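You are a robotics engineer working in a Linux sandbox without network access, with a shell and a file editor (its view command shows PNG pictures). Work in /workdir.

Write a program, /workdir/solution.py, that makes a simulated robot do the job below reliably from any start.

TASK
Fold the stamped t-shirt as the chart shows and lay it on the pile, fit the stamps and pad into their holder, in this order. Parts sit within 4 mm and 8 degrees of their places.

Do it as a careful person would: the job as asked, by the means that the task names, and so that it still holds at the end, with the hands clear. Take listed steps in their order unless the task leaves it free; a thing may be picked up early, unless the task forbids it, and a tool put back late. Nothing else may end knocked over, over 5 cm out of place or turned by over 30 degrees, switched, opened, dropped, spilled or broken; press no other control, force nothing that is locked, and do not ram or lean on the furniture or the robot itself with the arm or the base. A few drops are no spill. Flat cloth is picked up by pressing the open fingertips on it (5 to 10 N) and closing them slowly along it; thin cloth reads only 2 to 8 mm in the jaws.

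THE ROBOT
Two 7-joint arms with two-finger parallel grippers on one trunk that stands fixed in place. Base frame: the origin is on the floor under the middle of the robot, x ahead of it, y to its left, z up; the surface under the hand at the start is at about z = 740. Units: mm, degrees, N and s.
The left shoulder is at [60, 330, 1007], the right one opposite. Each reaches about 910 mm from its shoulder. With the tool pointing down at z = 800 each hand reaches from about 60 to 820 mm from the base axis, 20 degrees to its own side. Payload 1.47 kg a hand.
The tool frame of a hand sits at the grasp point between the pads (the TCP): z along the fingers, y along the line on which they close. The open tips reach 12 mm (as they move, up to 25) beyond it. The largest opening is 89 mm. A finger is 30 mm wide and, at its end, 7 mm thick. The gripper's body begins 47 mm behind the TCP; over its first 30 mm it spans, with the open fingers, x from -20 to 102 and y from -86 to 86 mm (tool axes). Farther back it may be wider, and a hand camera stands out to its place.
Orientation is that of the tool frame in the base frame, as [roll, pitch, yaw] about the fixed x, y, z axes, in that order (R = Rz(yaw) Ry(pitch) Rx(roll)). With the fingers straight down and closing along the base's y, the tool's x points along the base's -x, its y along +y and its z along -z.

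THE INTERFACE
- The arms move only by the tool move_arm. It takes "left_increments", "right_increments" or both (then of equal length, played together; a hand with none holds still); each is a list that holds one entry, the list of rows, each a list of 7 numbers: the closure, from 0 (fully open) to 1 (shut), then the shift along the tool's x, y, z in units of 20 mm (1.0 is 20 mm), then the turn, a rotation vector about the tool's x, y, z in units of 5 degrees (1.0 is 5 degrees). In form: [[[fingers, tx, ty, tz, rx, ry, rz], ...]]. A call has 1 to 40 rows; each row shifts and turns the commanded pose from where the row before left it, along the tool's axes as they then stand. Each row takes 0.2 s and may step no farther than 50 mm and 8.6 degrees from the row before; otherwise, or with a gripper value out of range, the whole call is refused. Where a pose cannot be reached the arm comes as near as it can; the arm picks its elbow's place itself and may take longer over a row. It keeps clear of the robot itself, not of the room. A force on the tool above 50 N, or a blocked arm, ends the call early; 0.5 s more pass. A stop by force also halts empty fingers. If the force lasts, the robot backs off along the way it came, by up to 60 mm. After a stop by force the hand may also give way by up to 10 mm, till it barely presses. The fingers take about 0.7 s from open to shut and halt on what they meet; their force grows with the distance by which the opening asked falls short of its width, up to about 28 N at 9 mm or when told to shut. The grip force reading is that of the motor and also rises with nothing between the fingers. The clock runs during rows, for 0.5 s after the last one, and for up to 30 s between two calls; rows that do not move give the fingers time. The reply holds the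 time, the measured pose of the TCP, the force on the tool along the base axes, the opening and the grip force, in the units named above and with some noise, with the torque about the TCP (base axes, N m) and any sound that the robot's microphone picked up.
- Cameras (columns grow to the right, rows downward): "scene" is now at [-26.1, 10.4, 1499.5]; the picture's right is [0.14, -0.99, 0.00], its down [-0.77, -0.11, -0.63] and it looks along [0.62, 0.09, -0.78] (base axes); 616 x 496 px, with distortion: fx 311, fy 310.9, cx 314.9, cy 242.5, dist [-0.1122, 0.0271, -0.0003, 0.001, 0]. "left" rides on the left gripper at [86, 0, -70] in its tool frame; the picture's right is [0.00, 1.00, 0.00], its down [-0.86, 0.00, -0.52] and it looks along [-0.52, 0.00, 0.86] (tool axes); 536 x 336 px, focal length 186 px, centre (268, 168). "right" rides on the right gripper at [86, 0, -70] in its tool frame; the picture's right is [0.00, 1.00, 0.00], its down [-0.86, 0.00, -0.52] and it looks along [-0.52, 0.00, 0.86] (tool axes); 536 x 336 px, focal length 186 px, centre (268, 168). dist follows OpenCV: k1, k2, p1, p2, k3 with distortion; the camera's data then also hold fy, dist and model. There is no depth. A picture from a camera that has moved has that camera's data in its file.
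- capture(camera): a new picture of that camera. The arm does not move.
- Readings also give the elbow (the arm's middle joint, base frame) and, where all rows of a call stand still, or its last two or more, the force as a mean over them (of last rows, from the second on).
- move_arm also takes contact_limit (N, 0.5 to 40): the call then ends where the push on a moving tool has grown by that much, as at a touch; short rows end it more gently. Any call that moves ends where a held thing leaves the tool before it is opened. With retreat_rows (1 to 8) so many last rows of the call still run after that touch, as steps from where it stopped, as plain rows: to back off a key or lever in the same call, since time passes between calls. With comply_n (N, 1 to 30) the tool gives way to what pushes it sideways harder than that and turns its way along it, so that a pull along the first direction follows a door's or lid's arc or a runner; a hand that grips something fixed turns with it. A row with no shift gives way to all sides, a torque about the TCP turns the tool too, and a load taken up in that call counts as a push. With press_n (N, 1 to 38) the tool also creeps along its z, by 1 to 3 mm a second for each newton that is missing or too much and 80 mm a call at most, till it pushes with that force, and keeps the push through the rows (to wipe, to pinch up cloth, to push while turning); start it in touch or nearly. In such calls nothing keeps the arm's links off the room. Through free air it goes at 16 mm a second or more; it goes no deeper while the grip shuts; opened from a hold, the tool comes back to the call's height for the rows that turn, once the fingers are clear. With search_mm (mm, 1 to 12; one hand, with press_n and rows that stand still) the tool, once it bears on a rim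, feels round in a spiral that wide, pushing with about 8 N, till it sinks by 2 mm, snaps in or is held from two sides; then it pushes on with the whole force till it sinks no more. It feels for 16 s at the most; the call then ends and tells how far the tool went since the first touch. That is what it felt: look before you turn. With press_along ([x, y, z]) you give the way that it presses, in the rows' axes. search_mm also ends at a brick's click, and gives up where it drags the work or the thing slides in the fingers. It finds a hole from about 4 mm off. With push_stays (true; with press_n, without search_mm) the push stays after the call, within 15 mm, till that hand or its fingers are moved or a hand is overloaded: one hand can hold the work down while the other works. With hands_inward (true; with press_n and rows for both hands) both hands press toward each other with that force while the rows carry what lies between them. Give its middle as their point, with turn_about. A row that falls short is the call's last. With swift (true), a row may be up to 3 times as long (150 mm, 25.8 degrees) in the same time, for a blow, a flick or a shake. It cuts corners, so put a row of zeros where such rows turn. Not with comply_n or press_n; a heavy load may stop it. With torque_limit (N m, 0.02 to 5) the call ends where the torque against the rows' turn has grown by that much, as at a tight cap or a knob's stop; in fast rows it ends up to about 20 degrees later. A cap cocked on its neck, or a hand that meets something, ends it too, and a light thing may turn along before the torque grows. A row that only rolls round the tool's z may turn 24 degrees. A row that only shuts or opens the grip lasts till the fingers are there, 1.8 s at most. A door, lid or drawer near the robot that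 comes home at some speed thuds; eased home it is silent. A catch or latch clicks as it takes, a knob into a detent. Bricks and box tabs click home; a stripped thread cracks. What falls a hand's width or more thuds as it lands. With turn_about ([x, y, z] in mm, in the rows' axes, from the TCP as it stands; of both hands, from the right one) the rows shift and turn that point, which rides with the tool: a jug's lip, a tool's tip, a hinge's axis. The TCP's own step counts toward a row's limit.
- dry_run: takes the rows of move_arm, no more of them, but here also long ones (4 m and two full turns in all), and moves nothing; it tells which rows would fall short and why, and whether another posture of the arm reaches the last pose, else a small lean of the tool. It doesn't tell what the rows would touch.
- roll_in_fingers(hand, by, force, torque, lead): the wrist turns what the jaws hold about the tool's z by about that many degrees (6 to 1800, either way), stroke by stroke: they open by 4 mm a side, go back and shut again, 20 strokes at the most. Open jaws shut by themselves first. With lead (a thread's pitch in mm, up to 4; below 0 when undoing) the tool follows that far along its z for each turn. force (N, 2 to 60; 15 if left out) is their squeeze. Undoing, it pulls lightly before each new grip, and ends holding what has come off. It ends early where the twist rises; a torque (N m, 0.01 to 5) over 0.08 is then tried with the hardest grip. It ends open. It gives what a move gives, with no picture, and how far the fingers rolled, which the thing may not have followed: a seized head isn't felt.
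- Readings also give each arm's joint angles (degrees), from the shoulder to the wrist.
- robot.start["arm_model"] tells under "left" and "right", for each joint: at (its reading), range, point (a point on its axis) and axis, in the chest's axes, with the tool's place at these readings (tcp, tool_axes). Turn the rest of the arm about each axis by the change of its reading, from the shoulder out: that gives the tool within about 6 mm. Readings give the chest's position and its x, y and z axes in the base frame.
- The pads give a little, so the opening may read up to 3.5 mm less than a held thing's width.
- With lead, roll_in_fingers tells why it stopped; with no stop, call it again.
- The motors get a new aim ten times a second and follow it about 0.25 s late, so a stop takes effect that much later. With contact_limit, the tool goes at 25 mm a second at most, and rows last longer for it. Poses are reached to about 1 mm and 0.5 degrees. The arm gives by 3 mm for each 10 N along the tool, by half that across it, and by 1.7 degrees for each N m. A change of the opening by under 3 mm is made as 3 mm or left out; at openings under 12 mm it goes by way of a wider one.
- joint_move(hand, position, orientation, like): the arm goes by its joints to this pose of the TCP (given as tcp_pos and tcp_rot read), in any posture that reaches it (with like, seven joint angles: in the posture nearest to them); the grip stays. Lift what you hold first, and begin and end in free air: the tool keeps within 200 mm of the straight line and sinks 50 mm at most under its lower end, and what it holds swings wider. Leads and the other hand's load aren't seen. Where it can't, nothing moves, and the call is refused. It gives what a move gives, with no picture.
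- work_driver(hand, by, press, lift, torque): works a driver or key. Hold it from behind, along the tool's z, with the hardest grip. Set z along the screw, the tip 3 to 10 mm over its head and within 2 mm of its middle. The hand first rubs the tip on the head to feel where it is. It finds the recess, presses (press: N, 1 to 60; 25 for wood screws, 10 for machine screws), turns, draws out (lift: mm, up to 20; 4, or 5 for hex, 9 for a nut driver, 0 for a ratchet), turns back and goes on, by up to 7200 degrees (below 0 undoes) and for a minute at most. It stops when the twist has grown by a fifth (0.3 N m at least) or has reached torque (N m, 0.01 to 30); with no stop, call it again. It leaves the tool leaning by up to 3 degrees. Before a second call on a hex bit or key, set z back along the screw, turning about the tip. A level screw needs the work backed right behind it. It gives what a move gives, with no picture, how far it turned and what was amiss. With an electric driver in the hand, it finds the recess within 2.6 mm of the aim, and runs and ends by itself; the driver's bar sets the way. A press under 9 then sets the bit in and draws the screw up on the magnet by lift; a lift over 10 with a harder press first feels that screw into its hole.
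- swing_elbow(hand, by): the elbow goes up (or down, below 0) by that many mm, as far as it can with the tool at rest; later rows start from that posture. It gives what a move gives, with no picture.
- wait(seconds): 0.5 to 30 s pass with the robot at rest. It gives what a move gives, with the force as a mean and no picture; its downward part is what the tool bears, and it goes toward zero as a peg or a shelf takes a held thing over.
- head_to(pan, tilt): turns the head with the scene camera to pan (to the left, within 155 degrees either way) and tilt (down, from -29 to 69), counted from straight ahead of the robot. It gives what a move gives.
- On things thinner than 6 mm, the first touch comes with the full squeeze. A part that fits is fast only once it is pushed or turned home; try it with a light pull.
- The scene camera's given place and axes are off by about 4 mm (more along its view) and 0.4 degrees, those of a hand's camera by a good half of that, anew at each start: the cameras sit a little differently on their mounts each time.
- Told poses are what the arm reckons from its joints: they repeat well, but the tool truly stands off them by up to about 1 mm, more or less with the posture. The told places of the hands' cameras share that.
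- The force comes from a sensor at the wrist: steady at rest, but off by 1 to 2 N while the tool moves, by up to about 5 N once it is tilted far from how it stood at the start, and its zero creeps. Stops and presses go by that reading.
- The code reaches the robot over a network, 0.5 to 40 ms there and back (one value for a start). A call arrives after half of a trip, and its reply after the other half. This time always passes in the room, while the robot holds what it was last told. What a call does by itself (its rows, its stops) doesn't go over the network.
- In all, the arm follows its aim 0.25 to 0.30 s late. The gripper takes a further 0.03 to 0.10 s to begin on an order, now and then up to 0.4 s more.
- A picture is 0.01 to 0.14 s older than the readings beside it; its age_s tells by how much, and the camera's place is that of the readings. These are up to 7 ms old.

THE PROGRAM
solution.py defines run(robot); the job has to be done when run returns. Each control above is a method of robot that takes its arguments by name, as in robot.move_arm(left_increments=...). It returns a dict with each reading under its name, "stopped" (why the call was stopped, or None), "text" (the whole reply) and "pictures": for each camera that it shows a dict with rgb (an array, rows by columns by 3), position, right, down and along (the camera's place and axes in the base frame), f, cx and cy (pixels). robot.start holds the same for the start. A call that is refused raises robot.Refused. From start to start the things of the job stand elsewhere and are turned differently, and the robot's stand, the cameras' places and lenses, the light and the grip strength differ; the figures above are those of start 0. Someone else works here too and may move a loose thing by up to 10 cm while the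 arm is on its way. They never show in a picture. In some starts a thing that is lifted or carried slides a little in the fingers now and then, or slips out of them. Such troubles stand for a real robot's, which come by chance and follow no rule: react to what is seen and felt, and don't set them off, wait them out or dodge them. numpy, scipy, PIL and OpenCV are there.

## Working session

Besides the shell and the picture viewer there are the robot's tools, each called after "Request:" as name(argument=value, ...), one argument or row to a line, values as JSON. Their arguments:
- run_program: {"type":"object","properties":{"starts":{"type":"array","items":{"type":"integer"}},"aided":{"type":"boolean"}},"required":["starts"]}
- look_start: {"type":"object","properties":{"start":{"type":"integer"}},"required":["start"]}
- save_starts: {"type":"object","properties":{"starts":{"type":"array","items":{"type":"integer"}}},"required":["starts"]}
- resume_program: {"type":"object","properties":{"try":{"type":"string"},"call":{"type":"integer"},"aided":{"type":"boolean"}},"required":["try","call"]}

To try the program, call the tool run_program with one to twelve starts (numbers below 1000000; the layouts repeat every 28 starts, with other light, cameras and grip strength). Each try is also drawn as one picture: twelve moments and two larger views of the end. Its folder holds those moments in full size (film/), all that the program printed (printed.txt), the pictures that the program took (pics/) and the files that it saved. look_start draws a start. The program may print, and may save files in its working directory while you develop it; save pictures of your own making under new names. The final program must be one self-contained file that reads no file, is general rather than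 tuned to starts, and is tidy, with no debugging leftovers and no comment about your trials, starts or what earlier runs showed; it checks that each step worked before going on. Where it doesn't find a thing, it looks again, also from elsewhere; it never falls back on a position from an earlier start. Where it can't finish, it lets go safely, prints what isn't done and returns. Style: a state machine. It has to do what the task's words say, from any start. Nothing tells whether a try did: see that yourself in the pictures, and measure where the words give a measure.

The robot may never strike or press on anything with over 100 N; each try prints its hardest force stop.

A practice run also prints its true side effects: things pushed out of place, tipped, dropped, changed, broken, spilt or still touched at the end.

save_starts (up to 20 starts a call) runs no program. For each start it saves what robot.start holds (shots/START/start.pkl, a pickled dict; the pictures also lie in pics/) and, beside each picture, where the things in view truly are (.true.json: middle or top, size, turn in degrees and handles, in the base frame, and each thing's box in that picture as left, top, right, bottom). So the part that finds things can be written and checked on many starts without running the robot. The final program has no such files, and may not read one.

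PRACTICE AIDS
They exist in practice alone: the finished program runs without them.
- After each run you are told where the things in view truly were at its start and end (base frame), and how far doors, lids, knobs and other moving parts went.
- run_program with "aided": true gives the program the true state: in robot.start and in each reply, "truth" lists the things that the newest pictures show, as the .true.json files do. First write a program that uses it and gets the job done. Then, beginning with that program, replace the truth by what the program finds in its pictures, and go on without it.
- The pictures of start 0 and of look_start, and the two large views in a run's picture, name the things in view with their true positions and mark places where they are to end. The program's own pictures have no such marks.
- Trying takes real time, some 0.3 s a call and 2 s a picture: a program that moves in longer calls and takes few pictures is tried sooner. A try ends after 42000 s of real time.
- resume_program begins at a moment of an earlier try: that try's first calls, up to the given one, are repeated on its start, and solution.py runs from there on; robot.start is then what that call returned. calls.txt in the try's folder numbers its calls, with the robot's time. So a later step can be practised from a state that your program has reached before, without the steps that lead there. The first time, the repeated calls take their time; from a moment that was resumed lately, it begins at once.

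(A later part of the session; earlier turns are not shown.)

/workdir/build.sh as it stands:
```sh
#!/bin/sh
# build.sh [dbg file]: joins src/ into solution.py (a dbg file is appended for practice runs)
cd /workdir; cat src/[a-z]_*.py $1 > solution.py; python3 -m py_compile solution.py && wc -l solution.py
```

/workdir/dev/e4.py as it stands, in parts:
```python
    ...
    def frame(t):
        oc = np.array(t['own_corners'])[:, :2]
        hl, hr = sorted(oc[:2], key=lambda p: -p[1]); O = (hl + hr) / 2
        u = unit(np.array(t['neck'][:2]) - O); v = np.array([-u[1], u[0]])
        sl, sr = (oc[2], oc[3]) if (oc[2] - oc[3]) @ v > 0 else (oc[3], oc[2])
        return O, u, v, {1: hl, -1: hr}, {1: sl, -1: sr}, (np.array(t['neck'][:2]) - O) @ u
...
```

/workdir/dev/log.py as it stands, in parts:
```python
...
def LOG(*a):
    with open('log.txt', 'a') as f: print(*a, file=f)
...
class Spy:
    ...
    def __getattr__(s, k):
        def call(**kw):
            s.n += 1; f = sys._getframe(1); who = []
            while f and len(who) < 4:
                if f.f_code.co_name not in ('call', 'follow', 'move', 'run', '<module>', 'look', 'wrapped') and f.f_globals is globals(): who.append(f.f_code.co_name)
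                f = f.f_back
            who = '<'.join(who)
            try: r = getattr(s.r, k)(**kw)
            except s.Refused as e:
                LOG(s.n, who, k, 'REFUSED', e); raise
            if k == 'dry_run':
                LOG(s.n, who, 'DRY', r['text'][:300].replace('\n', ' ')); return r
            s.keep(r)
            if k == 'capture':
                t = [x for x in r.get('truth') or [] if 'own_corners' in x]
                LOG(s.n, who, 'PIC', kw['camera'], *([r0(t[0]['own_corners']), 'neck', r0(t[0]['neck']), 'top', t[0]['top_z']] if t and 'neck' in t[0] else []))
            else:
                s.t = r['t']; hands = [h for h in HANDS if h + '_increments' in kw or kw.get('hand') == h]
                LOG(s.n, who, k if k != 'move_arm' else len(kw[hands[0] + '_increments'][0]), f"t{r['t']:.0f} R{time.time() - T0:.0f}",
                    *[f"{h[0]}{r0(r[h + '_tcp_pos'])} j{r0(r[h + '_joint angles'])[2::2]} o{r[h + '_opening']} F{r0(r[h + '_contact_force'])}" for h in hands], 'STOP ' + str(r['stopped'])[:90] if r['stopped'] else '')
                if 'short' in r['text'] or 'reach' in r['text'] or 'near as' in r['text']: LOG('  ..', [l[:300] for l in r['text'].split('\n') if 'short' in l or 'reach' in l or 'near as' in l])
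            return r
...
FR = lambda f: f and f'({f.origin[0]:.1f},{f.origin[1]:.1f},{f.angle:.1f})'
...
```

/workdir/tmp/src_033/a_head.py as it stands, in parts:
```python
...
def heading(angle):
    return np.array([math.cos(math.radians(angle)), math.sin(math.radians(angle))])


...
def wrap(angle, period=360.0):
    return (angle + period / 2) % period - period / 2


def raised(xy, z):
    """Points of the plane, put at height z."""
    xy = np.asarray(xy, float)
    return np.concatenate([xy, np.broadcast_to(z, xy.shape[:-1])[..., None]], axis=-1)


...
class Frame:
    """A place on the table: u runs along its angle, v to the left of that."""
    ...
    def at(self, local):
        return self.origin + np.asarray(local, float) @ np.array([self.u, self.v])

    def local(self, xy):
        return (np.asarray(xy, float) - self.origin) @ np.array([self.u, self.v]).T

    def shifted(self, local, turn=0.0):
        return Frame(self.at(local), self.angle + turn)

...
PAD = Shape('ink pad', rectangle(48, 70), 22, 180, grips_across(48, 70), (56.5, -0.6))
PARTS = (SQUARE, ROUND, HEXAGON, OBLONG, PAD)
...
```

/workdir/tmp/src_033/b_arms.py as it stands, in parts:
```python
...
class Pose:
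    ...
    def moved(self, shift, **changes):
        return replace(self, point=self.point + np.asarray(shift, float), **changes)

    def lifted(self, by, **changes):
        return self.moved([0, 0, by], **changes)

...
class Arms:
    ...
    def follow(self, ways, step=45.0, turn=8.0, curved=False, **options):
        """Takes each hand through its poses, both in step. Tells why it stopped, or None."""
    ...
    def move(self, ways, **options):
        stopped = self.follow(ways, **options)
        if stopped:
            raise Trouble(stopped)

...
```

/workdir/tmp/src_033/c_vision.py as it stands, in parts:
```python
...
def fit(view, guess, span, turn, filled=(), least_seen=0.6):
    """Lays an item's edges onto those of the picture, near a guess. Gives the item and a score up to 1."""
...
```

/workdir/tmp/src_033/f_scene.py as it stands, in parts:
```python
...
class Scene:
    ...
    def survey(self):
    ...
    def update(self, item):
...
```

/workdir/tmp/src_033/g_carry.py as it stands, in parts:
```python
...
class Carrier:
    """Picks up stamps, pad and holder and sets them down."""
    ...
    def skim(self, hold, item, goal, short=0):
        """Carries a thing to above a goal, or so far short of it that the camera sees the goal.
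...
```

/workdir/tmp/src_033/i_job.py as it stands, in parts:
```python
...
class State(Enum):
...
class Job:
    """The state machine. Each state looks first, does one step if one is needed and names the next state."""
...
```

```bash
cd /workdir; cat tmp/t52.py; cat tmp/t54.py; sed -n '/== FIT call 256/,$p' runs/033_start572/log.txt | head -90 | cut -c1-190; cat dev/mkresume.py; ls dev
```

```text
import sys; sys.path.insert(0,'/workdir/dev')
from lib import *
SH={s.name:s for s in S.PARTS}
ims=[]
def draw(im,v,pts,col,k,o):
    p=(v.project(pts)-o+0.5)*k-0.5; cv2.polylines(im,[np.int32(np.round(p*16))],True,col,1,cv2.LINE_AA,4)
for a in sys.argv[1:]:
    r,s,n=a.split(':'); n=int(n); v=rview(r,s,n); d=state(r,s,n); k=3; o=np.array([160,20])
    im=cv2.resize(cv2.imread(rfile(r,s,n))[20:270,160:380],None,fx=k,fy=k,interpolation=cv2.INTER_CUBIC)
    L=log(r,s); i=[j for j,l in enumerate(L) if l.startswith(f'{n} ')][0]
    if 'insert' in L[i]:
        h=d['holder']; H,sc=S.fit(v,S.Item(S.HOLDER,S.Frame(h[1],h[2])),4,2,{SH[x] for x in d['fitted']},0.2)
        draw(im,v,S.raised(H.outline,757),(0,255,0),k,o); draw(im,v,S.raised(H.frame.shifted(S.PAD.well).at(S.rectangle(50,72)),757),(0,255,0),k,o)
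        p=v.picture; ax=np.array([p['right'],p['down'],p['along']]); y=ax[0]; x=-0.86*ax[1]-0.52*ax[2]; x/=np.linalg.norm(x); z=np.cross(x,y); tcp=np.array(p['position'])-86*x+70*z
        tip=tcp+(24-S.tips_short(70))*z
        for hh,col in ((11,(0,0,255)),(-11,(255,0,255))): draw(im,v,np.array([tip+a*x+b*y-hh*z for a,b in S.rectangle(48,70)]),col,k,o)
        print(a,d['mounts'][v.camera].round(2),round(sc,2),H.frame)
    else:
        x,y,t=map(float,re.findall(r'[-\d.]+',L[i+1].split('(')[1])); F=S.Frame(np.array([x,y]),t)
        draw(im,v,S.raised(F.at(S.PAD.outline),762),(0,0,255),k,o); draw(im,v,S.raised(F.at(S.PAD.outline),740),(255,0,255),k,o)
    cv2.putText(im,a,(3,14),0,0.5,(0,255,255),1); ims.append(im)
sheet(ims,3)
import sys; sys.path.insert(0,'/workdir/dev')
from lib import *
SH={s.name:s for s in S.PARTS}
for run in sys.argv[1:]:
  for d in sorted(glob.glob(f'/workdir/runs/{run}_start*')):
    s=int(d.split('_start')[1]); txt='\n'.join(log(run,s))
    for blk in txt.split('== FIT')[1:]:
        m=re.search(r"\.\. plan \('(\w+)\(.*?\)', '\w+\(([-\d.]+),([-\d.]+),([-\d.]+)\)', '(\w+)', ([-\d.]+), ([-\d]+)\)",blk)
        if not m or m[1]!='ink' or 'insert<' not in blk or 'feel_seat (' in blk: continue
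        lows=[float(x) for x in re.findall(r'\.\. lower ([-\d.]+)',blk)]
        if len(lows)<2: continue
        n=int(re.search(r'(\d+) insert<\S+ PIC',blk)[1]); h=state(run,s,n)['holder']; H=S.Frame(h[1],h[2])
        pose=S.Pose(np.zeros(3),float(m[4])+float(m[6])-90); N=[np.zeros(2),*S.NUDGES,np.zeros(2)]
        loc=[S.Frame(np.zeros(2),H.angle).local((pose.axes[:,:2]@x)[:2]) for x in N]
        rel=round(S.wrap(pose.yaw+180-H.angle))
        if len(lows)<14: print(run,s,'camera dir',rel,'ok at',loc[len(lows)-1].round(1),lows)
        else: print(run,s,'camera dir',rel,'FAIL',' '.join(f'({l[0]:.0f},{l[1]:.0f}){x}' for l,x in zip(loc,lows)))
== FIT call 256 t 489
257 travel<close_view<sight_holder<check_wells 3 t490 R5793 l[623, 198, 924] j[12, -5, -73] o88.8 F[0, 0, 0] 
258 close_view<sight_holder<check_wells<fit PIC left
  .. plan ('ink(436.3,328.0,-0.0)', 'ink(566.8,173.4,363.0)', 'left', 270.0, 0)
259 travel<approach<carry<bring 7 t493 R5801 l[391, 329, 829] j[4, 2, -1] o88.8 F[0, 0, 0] 
260 sight<approach<carry<bring PIC left
  .. sight ink(436.0,328.7,-0.1)
261 carry<bring<fit 4 t495 R5809 l[436, 328, 791] j[5, 0, 1] o88.8 F[0, 0, 0] 
262 carry<bring<fit 1 t497 R5813 l[436, 329, 770] j[4, -1, 1] o88.8 F[0, 0, 0] 
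263 grip<carry<bring<fit 1 t498 R5819 l[436, 329, 770] j[4, -1, 1] o70.1 F[0, 0, 0] 
264 skim<carry<bring<fit 8 t501 R5829 l[522, 170, 800] j[10, -5, 26] o70.1 F[-1, 0, 0] 
265 insert<carry<bring<fit PIC left
266 skim<insert<carry<bring 3 t502 R5837 l[566, 174, 801] j[9, -5, 24] o70.1 F[0, 0, 0] 
267 lower<insert<carry<bring 2 t503 R5841 l[566, 173, 798] j[9, -6, 24] o70.1 F[0, 0, 0] 
268 lower<insert<carry<bring 7 t505 R5848 l[566, 173, 787] j[8, -6, 24] o70.1 F[0, 0, 0] STOP stopped in row 5 (left hand): the force on the tool changed by as much as was asked; the c
  .. lower 9.6
269 insert<carry<bring<fit 1 t506 R5851 l[566, 173, 789] j[9, -6, 24] o70.1 F[0, 0, -1] 
270 lower<insert<carry<bring 2 t506 R5854 l[568, 174, 790] j[8, -6, 24] o70.1 F[0, 0, 0] 
271 lower<insert<carry<bring 5 t508 R5859 l[568, 173, 787] j[8, -6, 24] o70.1 F[0, 0, 0] STOP stopped in row 3 (left hand): the force on the tool changed by as much as was asked; the c
  .. lower 9.5
272 insert<carry<bring<fit 1 t508 R5863 l[568, 174, 790] j[8, -6, 24] o70.1 F[0, 0, -1] 
273 lower<insert<carry<bring 2 t509 R5866 l[566, 172, 789] j[9, -6, 24] o70.1 F[0, 0, 0] 
274 lower<insert<carry<bring 5 t510 R5871 l[567, 172, 787] j[9, -5, 24] o70.1 F[0, 0, 0] STOP stopped in row 3 (left hand): the force on the tool changed by as much as was asked; the c
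  .. lower 9.4
275 insert<carry<bring<fit 1 t511 R5874 l[566, 172, 789] j[9, -5, 24] o70.1 F[0, 0, -1] 
276 lower<insert<carry<bring 2 t512 R5878 l[565, 174, 790] j[8, -6, 24] o70.1 F[0, 0, 0] 
277 lower<insert<carry<bring 5 t513 R5883 l[564, 174, 786] j[8, -6, 24] o70.1 F[-1, 0, -1] STOP stopped in row 3 (left hand): the force on the tool changed by as much as was asked; the c
  .. lower 8.6
278 insert<carry<bring<fit 1 t514 R5885 l[564, 174, 789] j[8, -6, 24] o70.1 F[0, 0, -1] 
279 lower<insert<carry<bring 2 t515 R5889 l[565, 175, 789] j[8, -6, 24] o70.1 F[0, 0, -1] 
280 lower<insert<carry<bring 5 t516 R5894 l[566, 175, 787] j[8, -5, 24] o70.1 F[0, 0, 0] STOP stopped in row 3 (left hand): the force on the tool changed by as much as was asked; the c
  .. lower 9.9
281 insert<carry<bring<fit 1 t517 R5898 l[566, 175, 789] j[9, -5, 23] o70.1 F[0, 0, -1] 
282 lower<insert<carry<bring 2 t518 R5902 l[568, 172, 790] j[8, -6, 24] o70.1 F[0, 0, -1] 
283 lower<insert<carry<bring 5 t519 R5908 l[568, 172, 787] j[8, -6, 24] o70.1 F[0, 0, 0] STOP stopped in row 3 (left hand): the force on the tool changed by as much as was asked; the c
  .. lower 9.6
284 insert<carry<bring<fit 1 t520 R5912 l[568, 172, 790] j[8, -6, 24] o70.1 F[0, 0, 0] 
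285 lower<insert<carry<bring 2 t521 R5915 l[564, 172, 789] j[8, -6, 25] o70.1 F[0, 0, -1] 
286 lower<insert<carry<bring 5 t522 R5919 l[565, 172, 787] j[8, -6, 24] o70.1 F[0, 0, 0] STOP stopped in row 3 (left hand): the force on the tool changed by as much as was asked; the c
  .. lower 9.8
287 insert<carry<bring<fit 1 t522 R5922 l[564, 172, 790] j[8, -6, 24] o70.1 F[0, 0, -1] 
288 lower<insert<carry<bring 2 t523 R5925 l[564, 176, 789] j[8, -6, 24] o70.1 F[0, 0, 0] 
289 lower<insert<carry<bring 5 t525 R5929 l[565, 176, 787] j[8, -6, 24] o70.1 F[0, 0, 0] STOP stopped in row 3 (left hand): the force on the tool changed by as much as was asked; the c
  .. lower 9.7
290 insert<carry<bring<fit 1 t525 R5932 l[564, 176, 789] j[8, -6, 24] o70.1 F[0, 0, -1] 
291 lower<insert<carry<bring 2 t526 R5935 l[568, 176, 790] j[8, -6, 24] o70.1 F[0, 0, -1] 
292 lower<insert<carry<bring 5 t527 R5939 l[568, 175, 787] j[8, -6, 24] o70.1 F[0, 0, 0] STOP stopped in row 3 (left hand): the force on the tool changed by as much as was asked; the c
  .. lower 9.9
293 insert<carry<bring<fit 1 t528 R5941 l[568, 175, 789] j[8, -6, 24] o70.1 F[0, 0, -1] 
294 lower<insert<carry<bring 2 t529 R5944 l[570, 174, 790] j[8, -6, 24] o70.1 F[0, 0, 0] 
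295 lower<insert<carry<bring 5 t530 R5948 l[570, 174, 787] j[8, -6, 24] o70.1 F[0, 0, 0] STOP stopped in row 3 (left hand): the force on the tool changed by as much as was asked; the c
  .. lower 9.6
296 insert<carry<bring<fit 1 t531 R5951 l[570, 174, 789] j[8, -6, 24] o70.1 F[0, 0, -1] 
297 lower<insert<carry<bring 2 t532 R5954 l[566, 170, 790] j[8, -6, 24] o70.1 F[0, 0, -1] 
298 lower<insert<carry<bring 5 t533 R5958 l[566, 170, 787] j[8, -6, 24] o70.1 F[0, 0, 0] STOP stopped in row 3 (left hand): the force on the tool changed by as much as was asked; the c
  .. lower 9.8
299 insert<carry<bring<fit 1 t534 R5960 l[566, 170, 789] j[8, -6, 24] o70.1 F[0, 0, -1] 
300 lower<insert<carry<bring 2 t535 R5963 l[563, 174, 791] j[8, -5, 24] o70.1 F[0, 0, -1] 
301 lower<insert<carry<bring 5 t536 R5967 l[564, 174, 787] j[8, -6, 24] o70.1 F[0, 0, 0] STOP stopped in row 3 (left hand): the force on the tool changed by as much as was asked; the c
  .. lower 9.8
302 insert<carry<bring<fit 1 t537 R5969 l[562, 174, 790] j[8, -5, 24] o70.1 F[0, 0, 0] 
303 lower<insert<carry<bring 2 t538 R5972 l[566, 177, 789] j[8, -5, 23] o70.1 F[0, 0, -1] 
304 lower<insert<carry<bring 5 t539 R5976 l[567, 177, 787] j[8, -6, 23] o70.1 F[-1, 0, 0] STOP stopped in row 3 (left hand): the force on the tool changed by as much as was asked; the c
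  .. lower 9.9
305 insert<carry<bring<fit 1 t539 R5978 l[566, 177, 789] j[8, -5, 23] o70.1 F[0, 0, -1] 
306 lower<insert<carry<bring 2 t540 R5982 l[566, 174, 790] j[8, -6, 24] o70.1 F[0, 1, -1] 
307 lower<insert<carry<bring 5 t542 R5985 l[567, 174, 787] j[8, -6, 24] o70.1 F[-1, 0, 0] STOP stopped in row 3 (left hand): the force on the tool changed by as much as was asked; the c
  .. lower 9.6
308 grip<carry<bring<fit 1 t543 R5989 l[566, 174, 787] j[8, -6, 24] o78.0 F[0, 0, 0] 
309 lift_off<carry<bring<fit 3 t544 R5992 l[566, 174, 822] j[8, -5, 23] o78.0 F[0, 0, 0] 
310 carry<bring<fit 2 t545 R5994 l[522, 171, 837] j[10, -3, 24] o88.8 F[0, 0, 0] 
311 sight<carry<bring<fit PIC left
  .. sight ink(565.2,174.3,362.8)
== FIT call 311 t 545
312 travel<close_view<sight_holder<check_wells 4 t548 R6002 l[601, 174, 924] j[8, -3, 25] o88.8 F[0, 0, 0] 
313 close_view<sight_holder<check_wells<fit PIC left
  .. plan ('hexagon(611.6,312.3,-1.5)', 'hexagon(677.5,206.9,362.3)', 'left', 0.0, 0)
314 travel<approach<carry<bring 7 t550 R6009 l[610, 268, 835] j[-6, 3, 93] o56.9 F[0, 0, 0] 
315 sight<approach<carry<bring PIC left
  .. sight hexagon(611.4,312.5,-1.3)
316 carry<bring<fit 4 t553 R6016 l[612, 312, 797] j[-7, 5, 87] o56.9 F[0, 0, 0] 
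317 carry<bring<fit 1 t554 R6019 l[612, 312, 774] j[-7, 5, 87] o56.9 F[0, 0, 0] 
318 grip<carry<bring<fit 1 t556 R6023 l[612, 312, 775] j[-7, 5, 87] o38.9 F[0, 0, 0] 
319 skim<carry<bring<fit 7 t559 R6032 l[679, 163, 824] j[-6, 4, 105] o38.9 F[0, 0, 0] 
320 insert<carry<bring<fit PIC left
321 skim<insert<carry<bring 4 t561 R6040 l[677, 206, 806] j[-6, 5, 101] o38.9 F[0, 0, 0] 
322 lower<insert<carry<bring 2 t562 R6042 l[677, 206, 804] j[-6, 5, 101] o38.9 F[0, 0, 0] 
323 lower<insert<carry<bring 7 t564 R6049 l[677, 206, 784] j[-6, 5, 101] o38.9 F[-1, 0, 1] STOP stopped in row 7 (left hand): the force on the tool changed by as much as was asked; the c
  .. lower 0.6
324 grip<carry<bring<fit 1 t565 R6052 l[676, 206, 783] j[-6, 5, 101] o46.8 F[0, 0, 0] 
# mkresume.py run:start:call[:statecall] ... -> tmp/resume.py (states keyed by robot time)
import sys, zlib, base64
out={}
for a in sys.argv[1:]:
    f=a.split(':'); d=f'/workdir/runs/{f[0]}_start{f[1]}/'
    t=float([l for l in open(d+'calls.txt') if l.split()[0]==f[2]][0].split()[1])
    out[t]=base64.b64encode(zlib.compress(open(d+f'state_{f[-1]}.pkl','rb').read(),9)).decode()
open('/workdir/tmp/resume.py','w').write('\nRESUME = %r\n'%out); print({k:len(v) for k,v in out.items()})
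base.py
e1.py
e2.py
e3.py
e4.py
e5.py
e6.py
ed.py
fake.py
g1.py
ik.py
lib.py
log.py
mkresume.py
replay.py
rigid.py
view.py
x1.py
x2.py
x3.py
x4.py
x5.py
```

```bash
cd /workdir; python3 tmp/t54.py 031 032 033 | cut -c1-260; python3 tmp/t52.py 033:572:260 033:572:265 033:572:311; sed -n '/^def fit/,/^def is_part/p' src/c_vision.py
```

```text
031 505 camera dir 0 ok at [0.  1.6] [8.8, 9.0, 8.8, 9.4, -0.0]
031 507 camera dir 180 FAIL (0,0)9.7 (-2,0)9.8 (0,2)9.8 (2,-0)9.8 (-0,-2)9.7 (-2,2)9.6 (2,2)9.8 (2,-2)9.7 (-2,-2)9.7 (-4,0)9.8 (0,4)9.8 (4,-0)9.7 (-0,-4)9.4 (0,0)0.9
031 508 camera dir -90 ok at [-1.6  0. ] [9.1, 9.2, 0.8]
031 527 camera dir -90 FAIL (0,0)8.3 (0,-2)8.4 (-2,-0)8.6 (-0,2)8.0 (2,0)8.4 (-2,-2)8.6 (-2,2)8.6 (2,2)8.6 (2,-2)8.3 (0,-4)8.6 (-4,-0)8.4 (-0,4)8.2 (4,0)8.5 (0,0)-0.6
032 534 camera dir -90 ok at [1.6 0. ] [9.0, 9.2, 9.1, 8.9, 0.4]
032 537 camera dir 180 ok at [-1.6  0. ] [9.8, 0.5]
032 542 camera dir 180 ok at [-1.8  1.8] [9.6, 9.0, 9.3, 9.8, 9.5, 0.7]
032 543 camera dir 0 ok at [-0.   1.6] [8.8, 9.4, 8.7, 9.1, 0.7]
033 565 camera dir -90 ok at [-0.   1.6] [11.9, 11.9, 12.3, 3.4]
033 572 camera dir 180 FAIL (0,0)9.6 (-2,0)9.5 (0,2)9.4 (2,-0)8.6 (-0,-2)9.9 (-2,2)9.6 (2,2)9.8 (2,-2)9.7 (-2,-2)9.9 (-4,0)9.6 (0,4)9.8 (4,-0)9.8 (-0,-4)9.9 (0,0)9.6
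033 577 camera dir -180 ok at [-0.   1.6] [9.0, 9.1, 0.1]
033 584 camera dir 0 ok at [ 0.  -1.6] [11.6, 11.6, 2.6]
033 585 camera dir 89 ok at [0.  1.6] [9.0, 0.2]
033:572:265 [-0.65 -1.91  0.26  0.07 -0.03 -0.01] 0.36 Frame(origin=array([622.56365117, 175.91516265]), angle=np.float64(182.79002979260406))
def fit(view, guess, span, turn, filled=(), least_seen=0.6):
    """Lays an item's edges onto those of the picture, near a guess. Gives the item and a score up to 1."""
    top = guess.top
    pixel = view.pixel_size(top)
    radius = np.linalg.norm(guess.shape.outline, axis=1).max()
    grid = Grid.around(top[:2], radius + span + 40, max(pixel / 2, radius / 150))
    rgb, seen = view.rectify(grid, top[2])
    red, green, blue = np.moveaxis(grid.blur(rgb, 0.5 * pixel) / view.table_colour[2], -1, 0)
    tones = np.array([(red + green + blue) / 4, 2 * (red - green), 2 * (blue - green)])
    du, dv = np.gradient(tones * pixel / grid.blur(green + 0.3, 8 * pixel), grid.cell, axis=(1, 2))
    seen = grid.depth(seen) > 2 * pixel
    maps = [(a * b).sum(axis=0) * seen for a, b in ((du, du), (du, dv), (dv, dv))]

    def scores(frame, shifts):
        points, normals, weights = edges_of(view, replace(guess, frame=frame), filled, max(radius / 14, 3.0))
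        places, (nu, nv) = frame.at(points), Frame(np.zeros(2), frame.angle).at(normals).T
        uu, uv, vv = (grid.read(image, places + shifts[:, None]) for image in maps)
        edge = np.sqrt(np.maximum(nu * nu * uu + 2 * nu * nv * uv + nv * nv * vv, 0))
        return (edge / (edge + 0.2)) @ weights / max(grid.read(seen, places) @ weights, least_seen * weights.sum())

    frame, score = search(scores, guess.frame, span, turn, max(1.6 * pixel, span / 7), radius)
    return replace(guess, frame=frame), score


def best_rectangle(grid, inside, size):
    """The frame of the rectangle that holds most of a map and has least of it round its rim."""
    reach = length(size) / 2 + 20
    stencil = Grid.around(np.zeros(2), math.ceil(reach / grid.cell) * grid.cell, grid.cell)
    best = (-np.inf, None)
    for angle in range(-90, 90, 6):
        beyond = (np.abs(Frame(np.zeros(2), angle).local(stencil.xy)) - np.divide(size, 2)).max(axis=-1)
        kernel = np.float32((beyond < 0) - 0.7 * ((beyond >= 0) & (beyond < 20))) / (beyond < 0).sum()
        match = cv2.filter2D(np.float32(inside), -1, kernel, borderType=cv2.BORDER_CONSTANT)
        if match.max() > best[0]:
            best = (match.max(), Frame(grid.xy[np.unravel_index(match.argmax(), match.shape)], angle))
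    return best


def find_holder(view, grid, filled=()):
    top = TopView(view, grid, TABLE + HOLDER.height)
    wood = ndimage.binary_fill_holes(top.wood & (top.light < 1.3)) & ~top.green
    share, frame = best_rectangle(grid, wood, (184, 128))
    if share < 0.35:
        return None
    item, score = max((fit(view, Item(HOLDER, frame.shifted((0, 0), turn)), 18, 9, filled) for turn in (0, 180)),
                      key=lambda result: result[1])
    return item if score > 0.25 else None


def find_pile(view, grid, height=PILE.height):
    """The pile, told by the print on its top and the plain cloth toward the collar."""
    top = TopView(view, grid, TABLE + height)
    printed = top.print_map()
    _, frame = best_rectangle(grid, top.cloth + 4 * printed, (PILE_LENGTH, PILE_WIDTH))
    marks, plain = grid.blur(printed, 7), grid.blur(top.cloth * (1 - printed), 7)

    def scores(frame, shifts):
        return (grid.read(marks, frame.at(PRINT_MARKS) + shifts[:, None]).mean(axis=1)
                * grid.read(plain, frame.at(PLAIN_MARKS) + shifts[:, None]).mean(axis=1))

    frame, score = search(scores, frame, 48, 180, 12, 90)
    return Item(PILE, frame) if score > 0.25 else None


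def find_print(view, guess):
    """The frame of the print of a shirt that is being laid on the pile, by the two rows of it nearest to the collar."""
    grid, rows = Grid.around(guess.origin, 150, 2.0), PRINT_MARKS[PRINT_MARKS[:, 0] > -60]
    marks = grid.blur(TopView(view, grid, TABLE + STACK_HEIGHT + 6).print_map(), 7)
    frame, score = search(lambda frame, shifts: grid.read(marks, frame.at(rows) + shifts[:, None]).mean(axis=1),
                          guess, 21, 14, 7, 70)
    return frame if score > 0.3 else None


def spots_of(grid, mask, radius):
    """The middles of the blobs in a mask that are at least this thick."""
    depth, spots = grid.blur(grid.depth(mask), 4), []
    while depth.max() > radius and len(spots) < 12:
        spots.append(grid.xy[np.unravel_index(depth.argmax(), depth.shape)])
        depth[np.linalg.norm(grid.xy - spots[-1], axis=-1) < 36] = 0
    return spots


def labels_near(view, xy, foot, radius):
    """The middles of the blue labels that stamps and pad bear, the nearest first."""
    grid = Grid.around(xy, radius + 30, 1.0)
    top = TopView(view, grid, foot + 26)
    inky = top.blue - 0.45 * np.abs(top.red - 0.4)
    strong = (top.light > 0.25) & (inky > 0.07)
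    faint = (top.light > 0.8) & (inky > -0.05) & (inky - ndimage.grey_opening(inky, 13) > 0.15)
    shirt = top.cloth & grid.grown(grid.depth(top.cloth) > 30, 45)
    labels = ndimage.binary_fill_holes(grid.grown((strong | faint) & top.seen & ~shirt, 6))
    return sorted((spot for spot in spots_of(grid, labels, 6) if length(spot - xy) < radius),
                  key=lambda spot: length(spot - xy))


def is_part(item, score):
```

View /workdir/tmp/a.png

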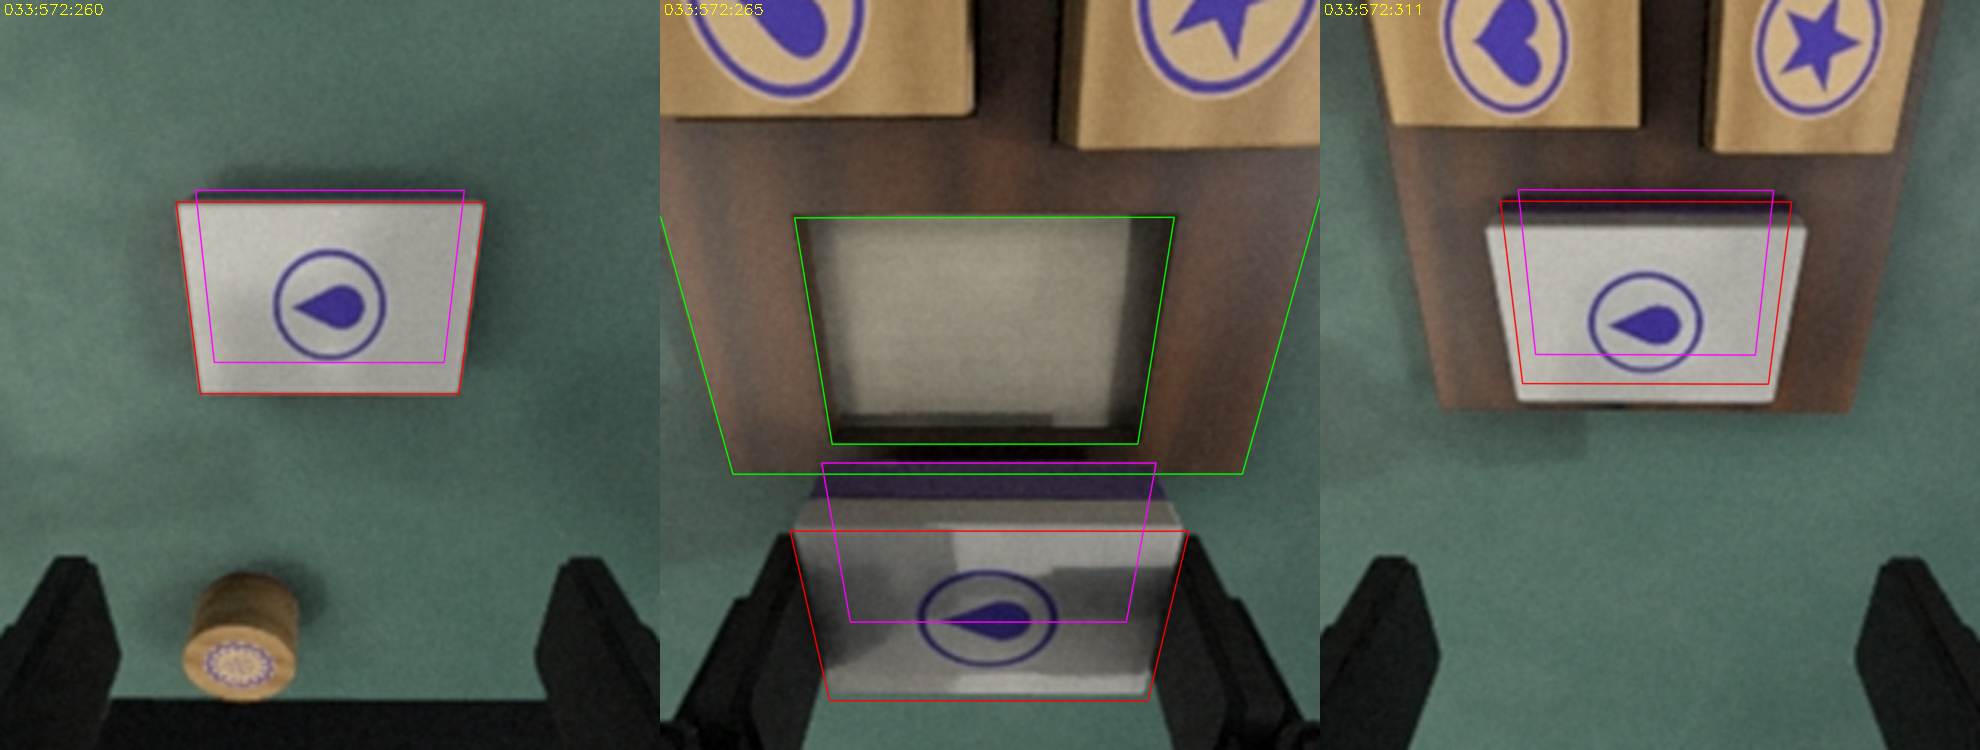

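```bash
cd /workdir; sed -n '266,275p' runs/033_start572/calls.txt | cut -c1-300; ls runs/033_start572 | head -20; cat dev/lib.py | head -60; cat dev/x3.py | head -30
```

```text
266 502.2 s move_arm
267 503.2 s move_arm
268 504.8 s move_arm
269 505.5 s move_arm
270 506.4 s move_arm
271 507.6 s move_arm
272 508.4 s move_arm
273 509.3 s move_arm
274 510.4 s move_arm
275 511.2 s move_arm
calls.txt
film
film.png
log.txt
pics
printed.txt
solution.py
state_0.pkl
state_108.pkl
state_118.pkl
state_121.pkl
state_127.pkl
state_135.pkl
state_139.pkl
state_147.pkl
state_154.pkl
state_162.pkl
state_164.pkl
state_177.pkl
state_180.pkl
"""Loads the sources as one module, plus helpers for offline checks."""
import glob, json, pickle, sys, types, time
import numpy as np, cv2
S = types.ModuleType('S'); sys.modules['S'] = S
exec(compile(''.join(open(f).read() for f in sorted(glob.glob('/workdir/src/[a-z]_*.py'))), 'src', 'exec'), S.__dict__)
def pic(f):
    p = json.load(open(f[:-4] + '.json')); p['rgb'] = cv2.imread(f)[:, :, ::-1].copy(); return p
def view(f, ref=None, mount=None):
    cam = f[:-4].split('_')[-1]; p = pic(f); m = np.zeros(6) if mount is None else mount
    r = ref or f[:f.rindex('/')] + '/000_%s.png' % cam
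    return S.View(cam, p, m, S.table_colour(S.View(cam, pic(r), m)))
def truth(n):
    t = {}
    for c in ('left', 'right', 'scene'):
        t.update({x['name']: x for x in json.load(open(f'/workdir/shots/{n}/pics/000_{c}.true.json'))['things']})
    return t
class Canvas:
    def __init__(s, v, grid, z=742, zoom=1):
        s.g, s.k = grid, zoom; rgb, seen = v.rectify(grid, z)
        s.im = np.clip(rgb * 230 / np.percentile(rgb[seen], 99.5) * (0.4 + 0.6 * seen[..., None]), 0, 255).astype(np.uint8)[::-1, ::-1, ::-1].copy()
        s.im = cv2.resize(s.im, None, fx=zoom, fy=zoom, interpolation=cv2.INTER_CUBIC)
    def px(s, xy):
        i = (np.array(s.g.shape) - 1 - s.g.index(np.asarray(xy, float)) + 0.5) * s.k - 0.5
        return np.int32(np.round(i[..., ::-1]))
    def poly(s, xy, col=(0, 0, 255), closed=True): cv2.polylines(s.im, [s.px(xy)], closed, col, 1)
    def dot(s, xy, col=(0, 0, 255), r=3): cv2.circle(s.im, tuple(map(int, s.px(xy))), r, col, -1)
    def mask(s, m, col=(255, 0, 255)):
        m = cv2.resize(np.uint8(m[::-1, ::-1]), s.im.shape[1::-1], interpolation=cv2.INTER_NEAREST)
        cv2.drawContours(s.im, cv2.findContours(m, cv2.RETR_LIST, cv2.CHAIN_APPROX_NONE)[0], -1, col, 1)
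    def text(s, t, row=0, col=(255, 255, 255)): cv2.putText(s.im, str(t), (3, 12 + 13 * row), 0, 0.42, col, 1)
def sheet(cs, cols, out='/workdir/tmp/a.png'):
    ims = [getattr(c, 'im', c) for c in cs]; H = max(i.shape[0] for i in ims); W = max(i.shape[1] for i in ims)
    o = np.zeros((-(-len(ims) // cols) * H, cols * W, 3), np.uint8)
    for k, i in enumerate(ims): o[k // cols * H:k // cols * H + i.shape[0], k % cols * W:k % cols * W + i.shape[1]] = i
    cv2.imwrite(out, o)
import re, os
def log(run, s):
    return open(f'/workdir/runs/{run}_start{s}/log.txt').read().split('\n')
def truths(run, s):
    """call number -> {name: thing} as last seen"""
    out, now = {}, {}
    for l in open(f'/workdir/runs/{run}_start{s}/truth.jsonl'):
        r = json.loads(l); now = dict(now)
        for t in r['things']: now[t['name'].split()[0] if 'fabric' in t['name'] else t['name']] = t
        out[r['n']] = now
    return out
def state(run, s, n):
    ks = sorted(int(re.findall(r'state_(\d+)', f)[0]) for f in glob.glob(f'/workdir/runs/{run}_start{s}/state_*.pkl'))
    k = max(k for k in ks if k <= n); return pickle.load(open(f'/workdir/runs/{run}_start{s}/state_{k}.pkl', 'rb'))[1]
def rview(run, s, n, later=False):
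    f = rfile(run, s, n); cam = f[:-4].split('_')[-1]; d = state(run, s, n + 40 * later)
    return S.View(cam, pic(f), d['mounts'][cam], d['colours'][cam])
def calls(run, s, pattern):
    return [int(l.split()[0]) for l in log(run, s) if re.search(pattern, l) and l[0].isdigit()]
KEY = {'square stamp': 'square', 'round stamp': 'round', 'hexagon stamp': 'hexagon', 'oblong stamp': 'oblong', 'ink pad': 'fabric', 'holder': 'stamp holder'}
def rfile(run, s, n):
    P = sorted((p for p in glob.glob(f'/workdir/runs/{run}_start{s}/pics/*.png') if '/000_' not in p), key=lambda p: int(p.split('/')[-1].split('_')[0]))
    C = calls(run, s, ' PIC '); return P[C.index(n) + len(P) - len(C)]
def titem(shape, t):
    x = t.get(KEY[shape.name])

STOP = ('RETURN_PILE', 'FOLD_SIDES', 'OPEN_OUT'); MOST = {'STACK': 1, 'FLATTEN': 1}
def finish(job):
    job.scene.overview(job.scene.lane)
def snap(self, *cams):
    for c in cams: self.eyes.look(c)
def stack(self, packet_length):
    spine, pile = self.packet.shifted((-packet_length / 2, 0)), self.scene.pile.frame
    pinches = self.pinch(self.edge_pinches(spine.shifted((14, 0)), 62), height=22, force=8)
    asides = {hand: spine.local(pinch.point)[1] for hand, pinch in pinches.items()}
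    def sweep(frame, places, step):
        self.arms.move({hand: [Pose(raised(frame.at((along, asides[hand])), TABLE + height), frame.angle - ACROSS[hand], -EDGE_LEAN * SIDE[hand] * frame.v) for along, height in places] for hand in HANDS}, step=step)
        snap(self, 'scene', RIGHT)
    edge, hang = Frame(pile.at((packet_length / 2, 0)), pile.angle + 180), PILE.height + packet_length
    sweep(spine, [(30, 60), (30, hang + 4)], 30)
    sweep(edge, [(-45, hang + 20), (-45, hang - 25)], 30)
    sweep(edge, [(60, hang - 65), (150, PILE.height + 70), (packet_length - 22, PILE.height + 14)], 25)
    self.release(HANDS, edge.u, 44)
Folder.stack = stack
def flatten(self, cloth):
    hem, front = self.hem, self.scene.table.front
    self.pinch({hand: Pinch(self.hem_pinch(cloth, SIDE[hand]) + 5 * hem.u, hem.angle + ACROSS[hand], -hem.u) for hand in HANDS})
    far = min(self.room - 15, 795, front + 433)
    for places in ([(front + 170, 160), (front + 300, 450)], [(front + 300, 490), (730, 490), (far, 470)], [(far - 10, 435)], [(far - 110, 385)], [(far - 475, 20), (far - 490, 12)]):
        self.abreast(HEM_WIDTH / 2 - PINCH_DEPTH, places); snap(self, 'scene')
    self.release(HANDS, heading(180))
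Folder.flatten = flatten
```

```bash
cd /workdir
cat > dev/x6.py <<'E'

STOP = ('FEEL',); MOST = {'FIT': 2}
def _survey(self):
    self.scene.survey(); self.tries.update({s: 5 for s in PARTS if s is not PAD}); return State.FIT
Job.survey = _survey
def insert(self, hold, goal):
    scene, hand, arms = self.scene, hold.hand, self.arms
    view, turn = self.eyes.look(hand), goal.frame.angle - scene.holder.frame.angle
    for shift, swing in ((4, 2), (42, 8)):
        holder, score = fit(view, scene.holder, shift, swing, scene.fitted, 0.2)
        if score > 0.3:
            goal = replace(goal, frame=scene.update(holder).frame.shifted(goal.shape.well, turn)); break
    pose = hold.pose(goal); H = Frame(np.zeros(2), scene.holder.frame.angle)
    LOG('@ holder', FR(scene.holder.frame), 'camdir', round(wrap(pose.yaw + 180 - H.angle)), hold)
    self.skim(hold, goal, pose)
    def rel():
        p = arms.pose(hand); d = p.point - pose.point
        return '%.2f %.2f z %.1f yaw %.2f lean %s' % (*H.local(d[:2]), d[2], wrap(p.yaw - pose.yaw), H.local(p.lean).round(2))
    def up(): arms.move({hand: [arms.pose(hand).lifted(max(13 - (arms.pose(hand).point[2] - pose.point[2]), 2.5))]}, step=8)
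    for u, v in [(0, 0)] + [(u, v) for u in (-2.1, -1.4, -0.7, 0, 0.7, 1.4) for v in (-1.6, -0.8, 0, 0.8, 1.6)]:
        p = pose.moved(raised(H.at((u, v)), 0))
        arms.move({hand: [p.lifted(13)] * 3}, step=20); a = rel()
        arms.follow({hand: [p.lifted(3)]}, step=4, contact_limit=2.5)
        LOG('@ try', u, v, '|', a, '|', rel(), arms.readings[hand + '_wrist_torque'], arms.readings[hand + '_contact_force'])
        up()
    def look():
        arms.move({hand: [pose.lifted(14), pose.moved(raised(45 * heading(pose.yaw), 14))]}, step=20)
        holder, score = fit(self.eyes.look(hand), scene.holder, 6, 3, scene.fitted, 0.2); LOG('@ holder', FR(holder.frame), score); scene.update(holder)
        return hold.pose(replace(goal, frame=holder.frame.shifted(goal.shape.well, turn)))
    for u, v, yaw in ((2.5, 0, 0), (-2.5, 1.5, 0), (1, -2.5, 1.5), (-2, -2, -2)):
        pose = look()
        p = pose.moved(raised(H.at((u, v)), 0), yaw=pose.yaw + yaw)
        arms.move({hand: [p.lifted(13)] * 3}, step=20)
        arms.follow({hand: [p.lifted(3)]}, step=4, contact_limit=2.5); a = rel()
        t = arms.readings['t']
        stopped = arms.follow({hand: [arms.pose(hand)] * 2}, press_n=8, search_mm=5)
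        LOG('@ search', u, v, yaw, '|', a, '|', rel(), round(arms.readings['t'] - t, 1), stopped, '|', arms.readings['text'][:500].replace('\n', ' / '))
        up()
    look()
    raise Enough
Carrier.insert = insert
E
./build.sh "dev/log.py dev/x6.py"
```

```text
2271 solution.py
```

Request:
run_program(
  starts=[572,507,527],
)

```text
start 572: the program ran to its end; ended at 239 s after 159 calls; force stops 0; side effects: shirt pad is still touched; picture: runs/034_start572/film.png
truly, at the start (base frame, mm): stamped t-shirt middle [552.0, -147.0, 766.0], its own corners (two of the hem, then the upper outer ends) [[570.0, -152.0, 741.0], [531.0, -98.0, 741.0], [507.0, -64.0, 745.0], [623.0, -215.0, 741.0]], the middle of its top edge [542.0, -33.0, 741.0], 24% lying open; stamp holder middle [623.0, 177.0, 748.0], turned -177.0 degrees; round fabric stamp middle [325.0, 65.0, 754.0], turned 159.0 degrees; square fabric stamp middle [528.0, 338.0, 754.0], turned -179.0 degrees; hexagon fabric stamp middle [442.0, 43.0, 754.0], turned -2.0 degrees; oblong fabric stamp middle [351.0, 296.0, 754.0], turned -89.0 degrees; fabric ink pad middle [415.0, 206.0, 751.0], turned 0.0 degrees; folding chart middle [760.0, -145.0, 873.0], turned -77.0 degrees
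truly, at the end (base frame, mm): stamped t-shirt middle [552.0, -147.0, 766.0], its own corners (two of the hem, then the upper outer ends) [[570.0, -152.0, 741.0], [531.0, -98.0, 741.0], [507.0, -64.0, 745.0], [623.0, -215.0, 741.0]], the middle of its top edge [542.0, -33.0, 741.0], 24% lying open; stamp holder middle [609.0, 184.0, 748.0], turned -178.0 degrees; round fabric stamp middle [325.0, 65.0, 754.0], turned 159.0 degrees; square fabric stamp middle [528.0, 338.0, 754.0], turned -179.0 degrees; hexagon fabric stamp middle [442.0, 43.0, 754.0], turned -2.0 degrees; oblong fabric stamp middle [351.0, 296.0, 754.0], turned -89.0 degrees; fabric ink pad middle [558.0, 137.0, 773.0], turned 3.0 degrees; folding chart middle [760.0, -145.0, 873.0], turned -77.0 degrees; folded t-shirt middle [448.0, -542.0, 771.0], turned -76.0 degrees; folded t-shirt middle [458.0, -530.0, 750.0], turned -79.0 degrees

start 507: the program ran to its end; ended at 98 s after 58 calls; force stops 0; side effects: none; picture: runs/034_start507/film.png
truly, at the start (base frame, mm): stamped t-shirt middle [629.0, -202.0, 766.0], its own corners (two of the hem, then the upper outer ends) [[648.0, -205.0, 741.0], [606.0, -154.0, 741.0], [578.0, -123.0, 745.0], [706.0, -264.0, 741.0]], the middle of its top edge [609.0, -88.0, 741.0], 24% lying open; stamp holder middle [706.0, 223.0, 748.0], turned 90.0 degrees; round fabric stamp middle [587.0, -66.0, 756.0], turned -123.0 degrees; square fabric stamp middle [486.0, 305.0, 754.0], turned -16.0 degrees; hexagon fabric stamp middle [475.0, 178.0, 754.0], turned 142.0 degrees; oblong fabric stamp middle [601.0, 16.0, 754.0], turned -99.0 degrees; fabric ink pad middle [565.0, 190.0, 751.0], turned -17.0 degrees
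truly, at the end (base frame, mm): stamped t-shirt middle [629.0, -202.0, 766.0], its own corners (two of the hem, then the upper outer ends) [[648.0, -205.0, 741.0], [606.0, -154.0, 741.0], [578.0, -123.0, 745.0], [706.0, -264.0, 741.0]], the middle of its top edge [609.0, -88.0, 741.0], 24% lying open; stamp holder middle [706.0, 231.0, 748.0], turned 90.0 degrees; round fabric stamp middle [587.0, -66.0, 756.0], turned -123.0 degrees; square fabric stamp middle [486.0, 305.0, 754.0], turned -16.0 degrees; hexagon fabric stamp middle [475.0, 178.0, 754.0], turned 142.0 degrees; oblong fabric stamp middle [601.0, 16.0, 754.0], turned -99.0 degrees; fabric ink pad middle [707.0, 288.0, 759.0], turned -90.0 degrees; folded t-shirt middle [578.0, -653.0, 771.0], turned -75.0 degrees; folded t-shirt middle [587.0, -641.0, 750.0], turned -77.0 degrees
Trying to fit the stamps and the pad: stopped in row 3 (left hand): the held thing left the tool; the commanded pose is now the measured one

start 527: the program ran to its end; ended at 225 s after 155 calls; force stops 0; side effects: shirt pad is still touched; picture: runs/034_start527/film.png
truly, at the start (base frame, mm): stamped t-shirt middle [532.0, -147.0, 766.0], its own corners (two of the hem, then the upper outer ends) [[550.0, -153.0, 741.0], [513.0, -98.0, 741.0], [489.0, -63.0, 745.0], [602.0, -217.0, 741.0]], the middle of its top edge [525.0, -33.0, 741.0], 24% lying open; stamp holder middle [653.0, 149.0, 748.0], turned -84.0 degrees; round fabric stamp middle [352.0, 239.0, 754.0], turned -125.0 degrees; square fabric stamp middle [460.0, 49.0, 754.0], turned 136.0 degrees; hexagon fabric stamp middle [499.0, 460.0, 754.0], turned -24.0 degrees; oblong fabric stamp middle [428.0, 151.0, 754.0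], turned -65.0 degrees; fabric ink pad middle [558.0, 333.0, 751.0], turned -170.0 degrees
truly, at the end (base frame, mm): stamped t-shirt middle [532.0, -147.0, 766.0], its own corners (two of the hem, then the upper outer ends) [[550.0, -153.0, 741.0], [513.0, -98.0, 741.0], [489.0, -63.0, 745.0], [602.0, -217.0, 741.0]], the middle of its top edge [525.0, -33.0, 741.0], 24% lying open; stamp holder middle [644.0, 161.0, 748.0], turned -85.0 degrees; round fabric stamp middle [352.0, 239.0, 754.0], turned -125.0 degrees; square fabric stamp middle [460.0, 49.0, 754.0], turned 136.0 degrees; hexagon fabric stamp middle [499.0, 460.0, 754.0], turned -24.0 degrees; oblong fabric stamp middle [428.0, 151.0, 754.0], turned -65.0 degrees; fabric ink pad middle [698.0, 101.0, 779.0], turned 97.0 degrees; folding chart middle [802.0, -181.0, 873.0], turned -87.0 degrees
```

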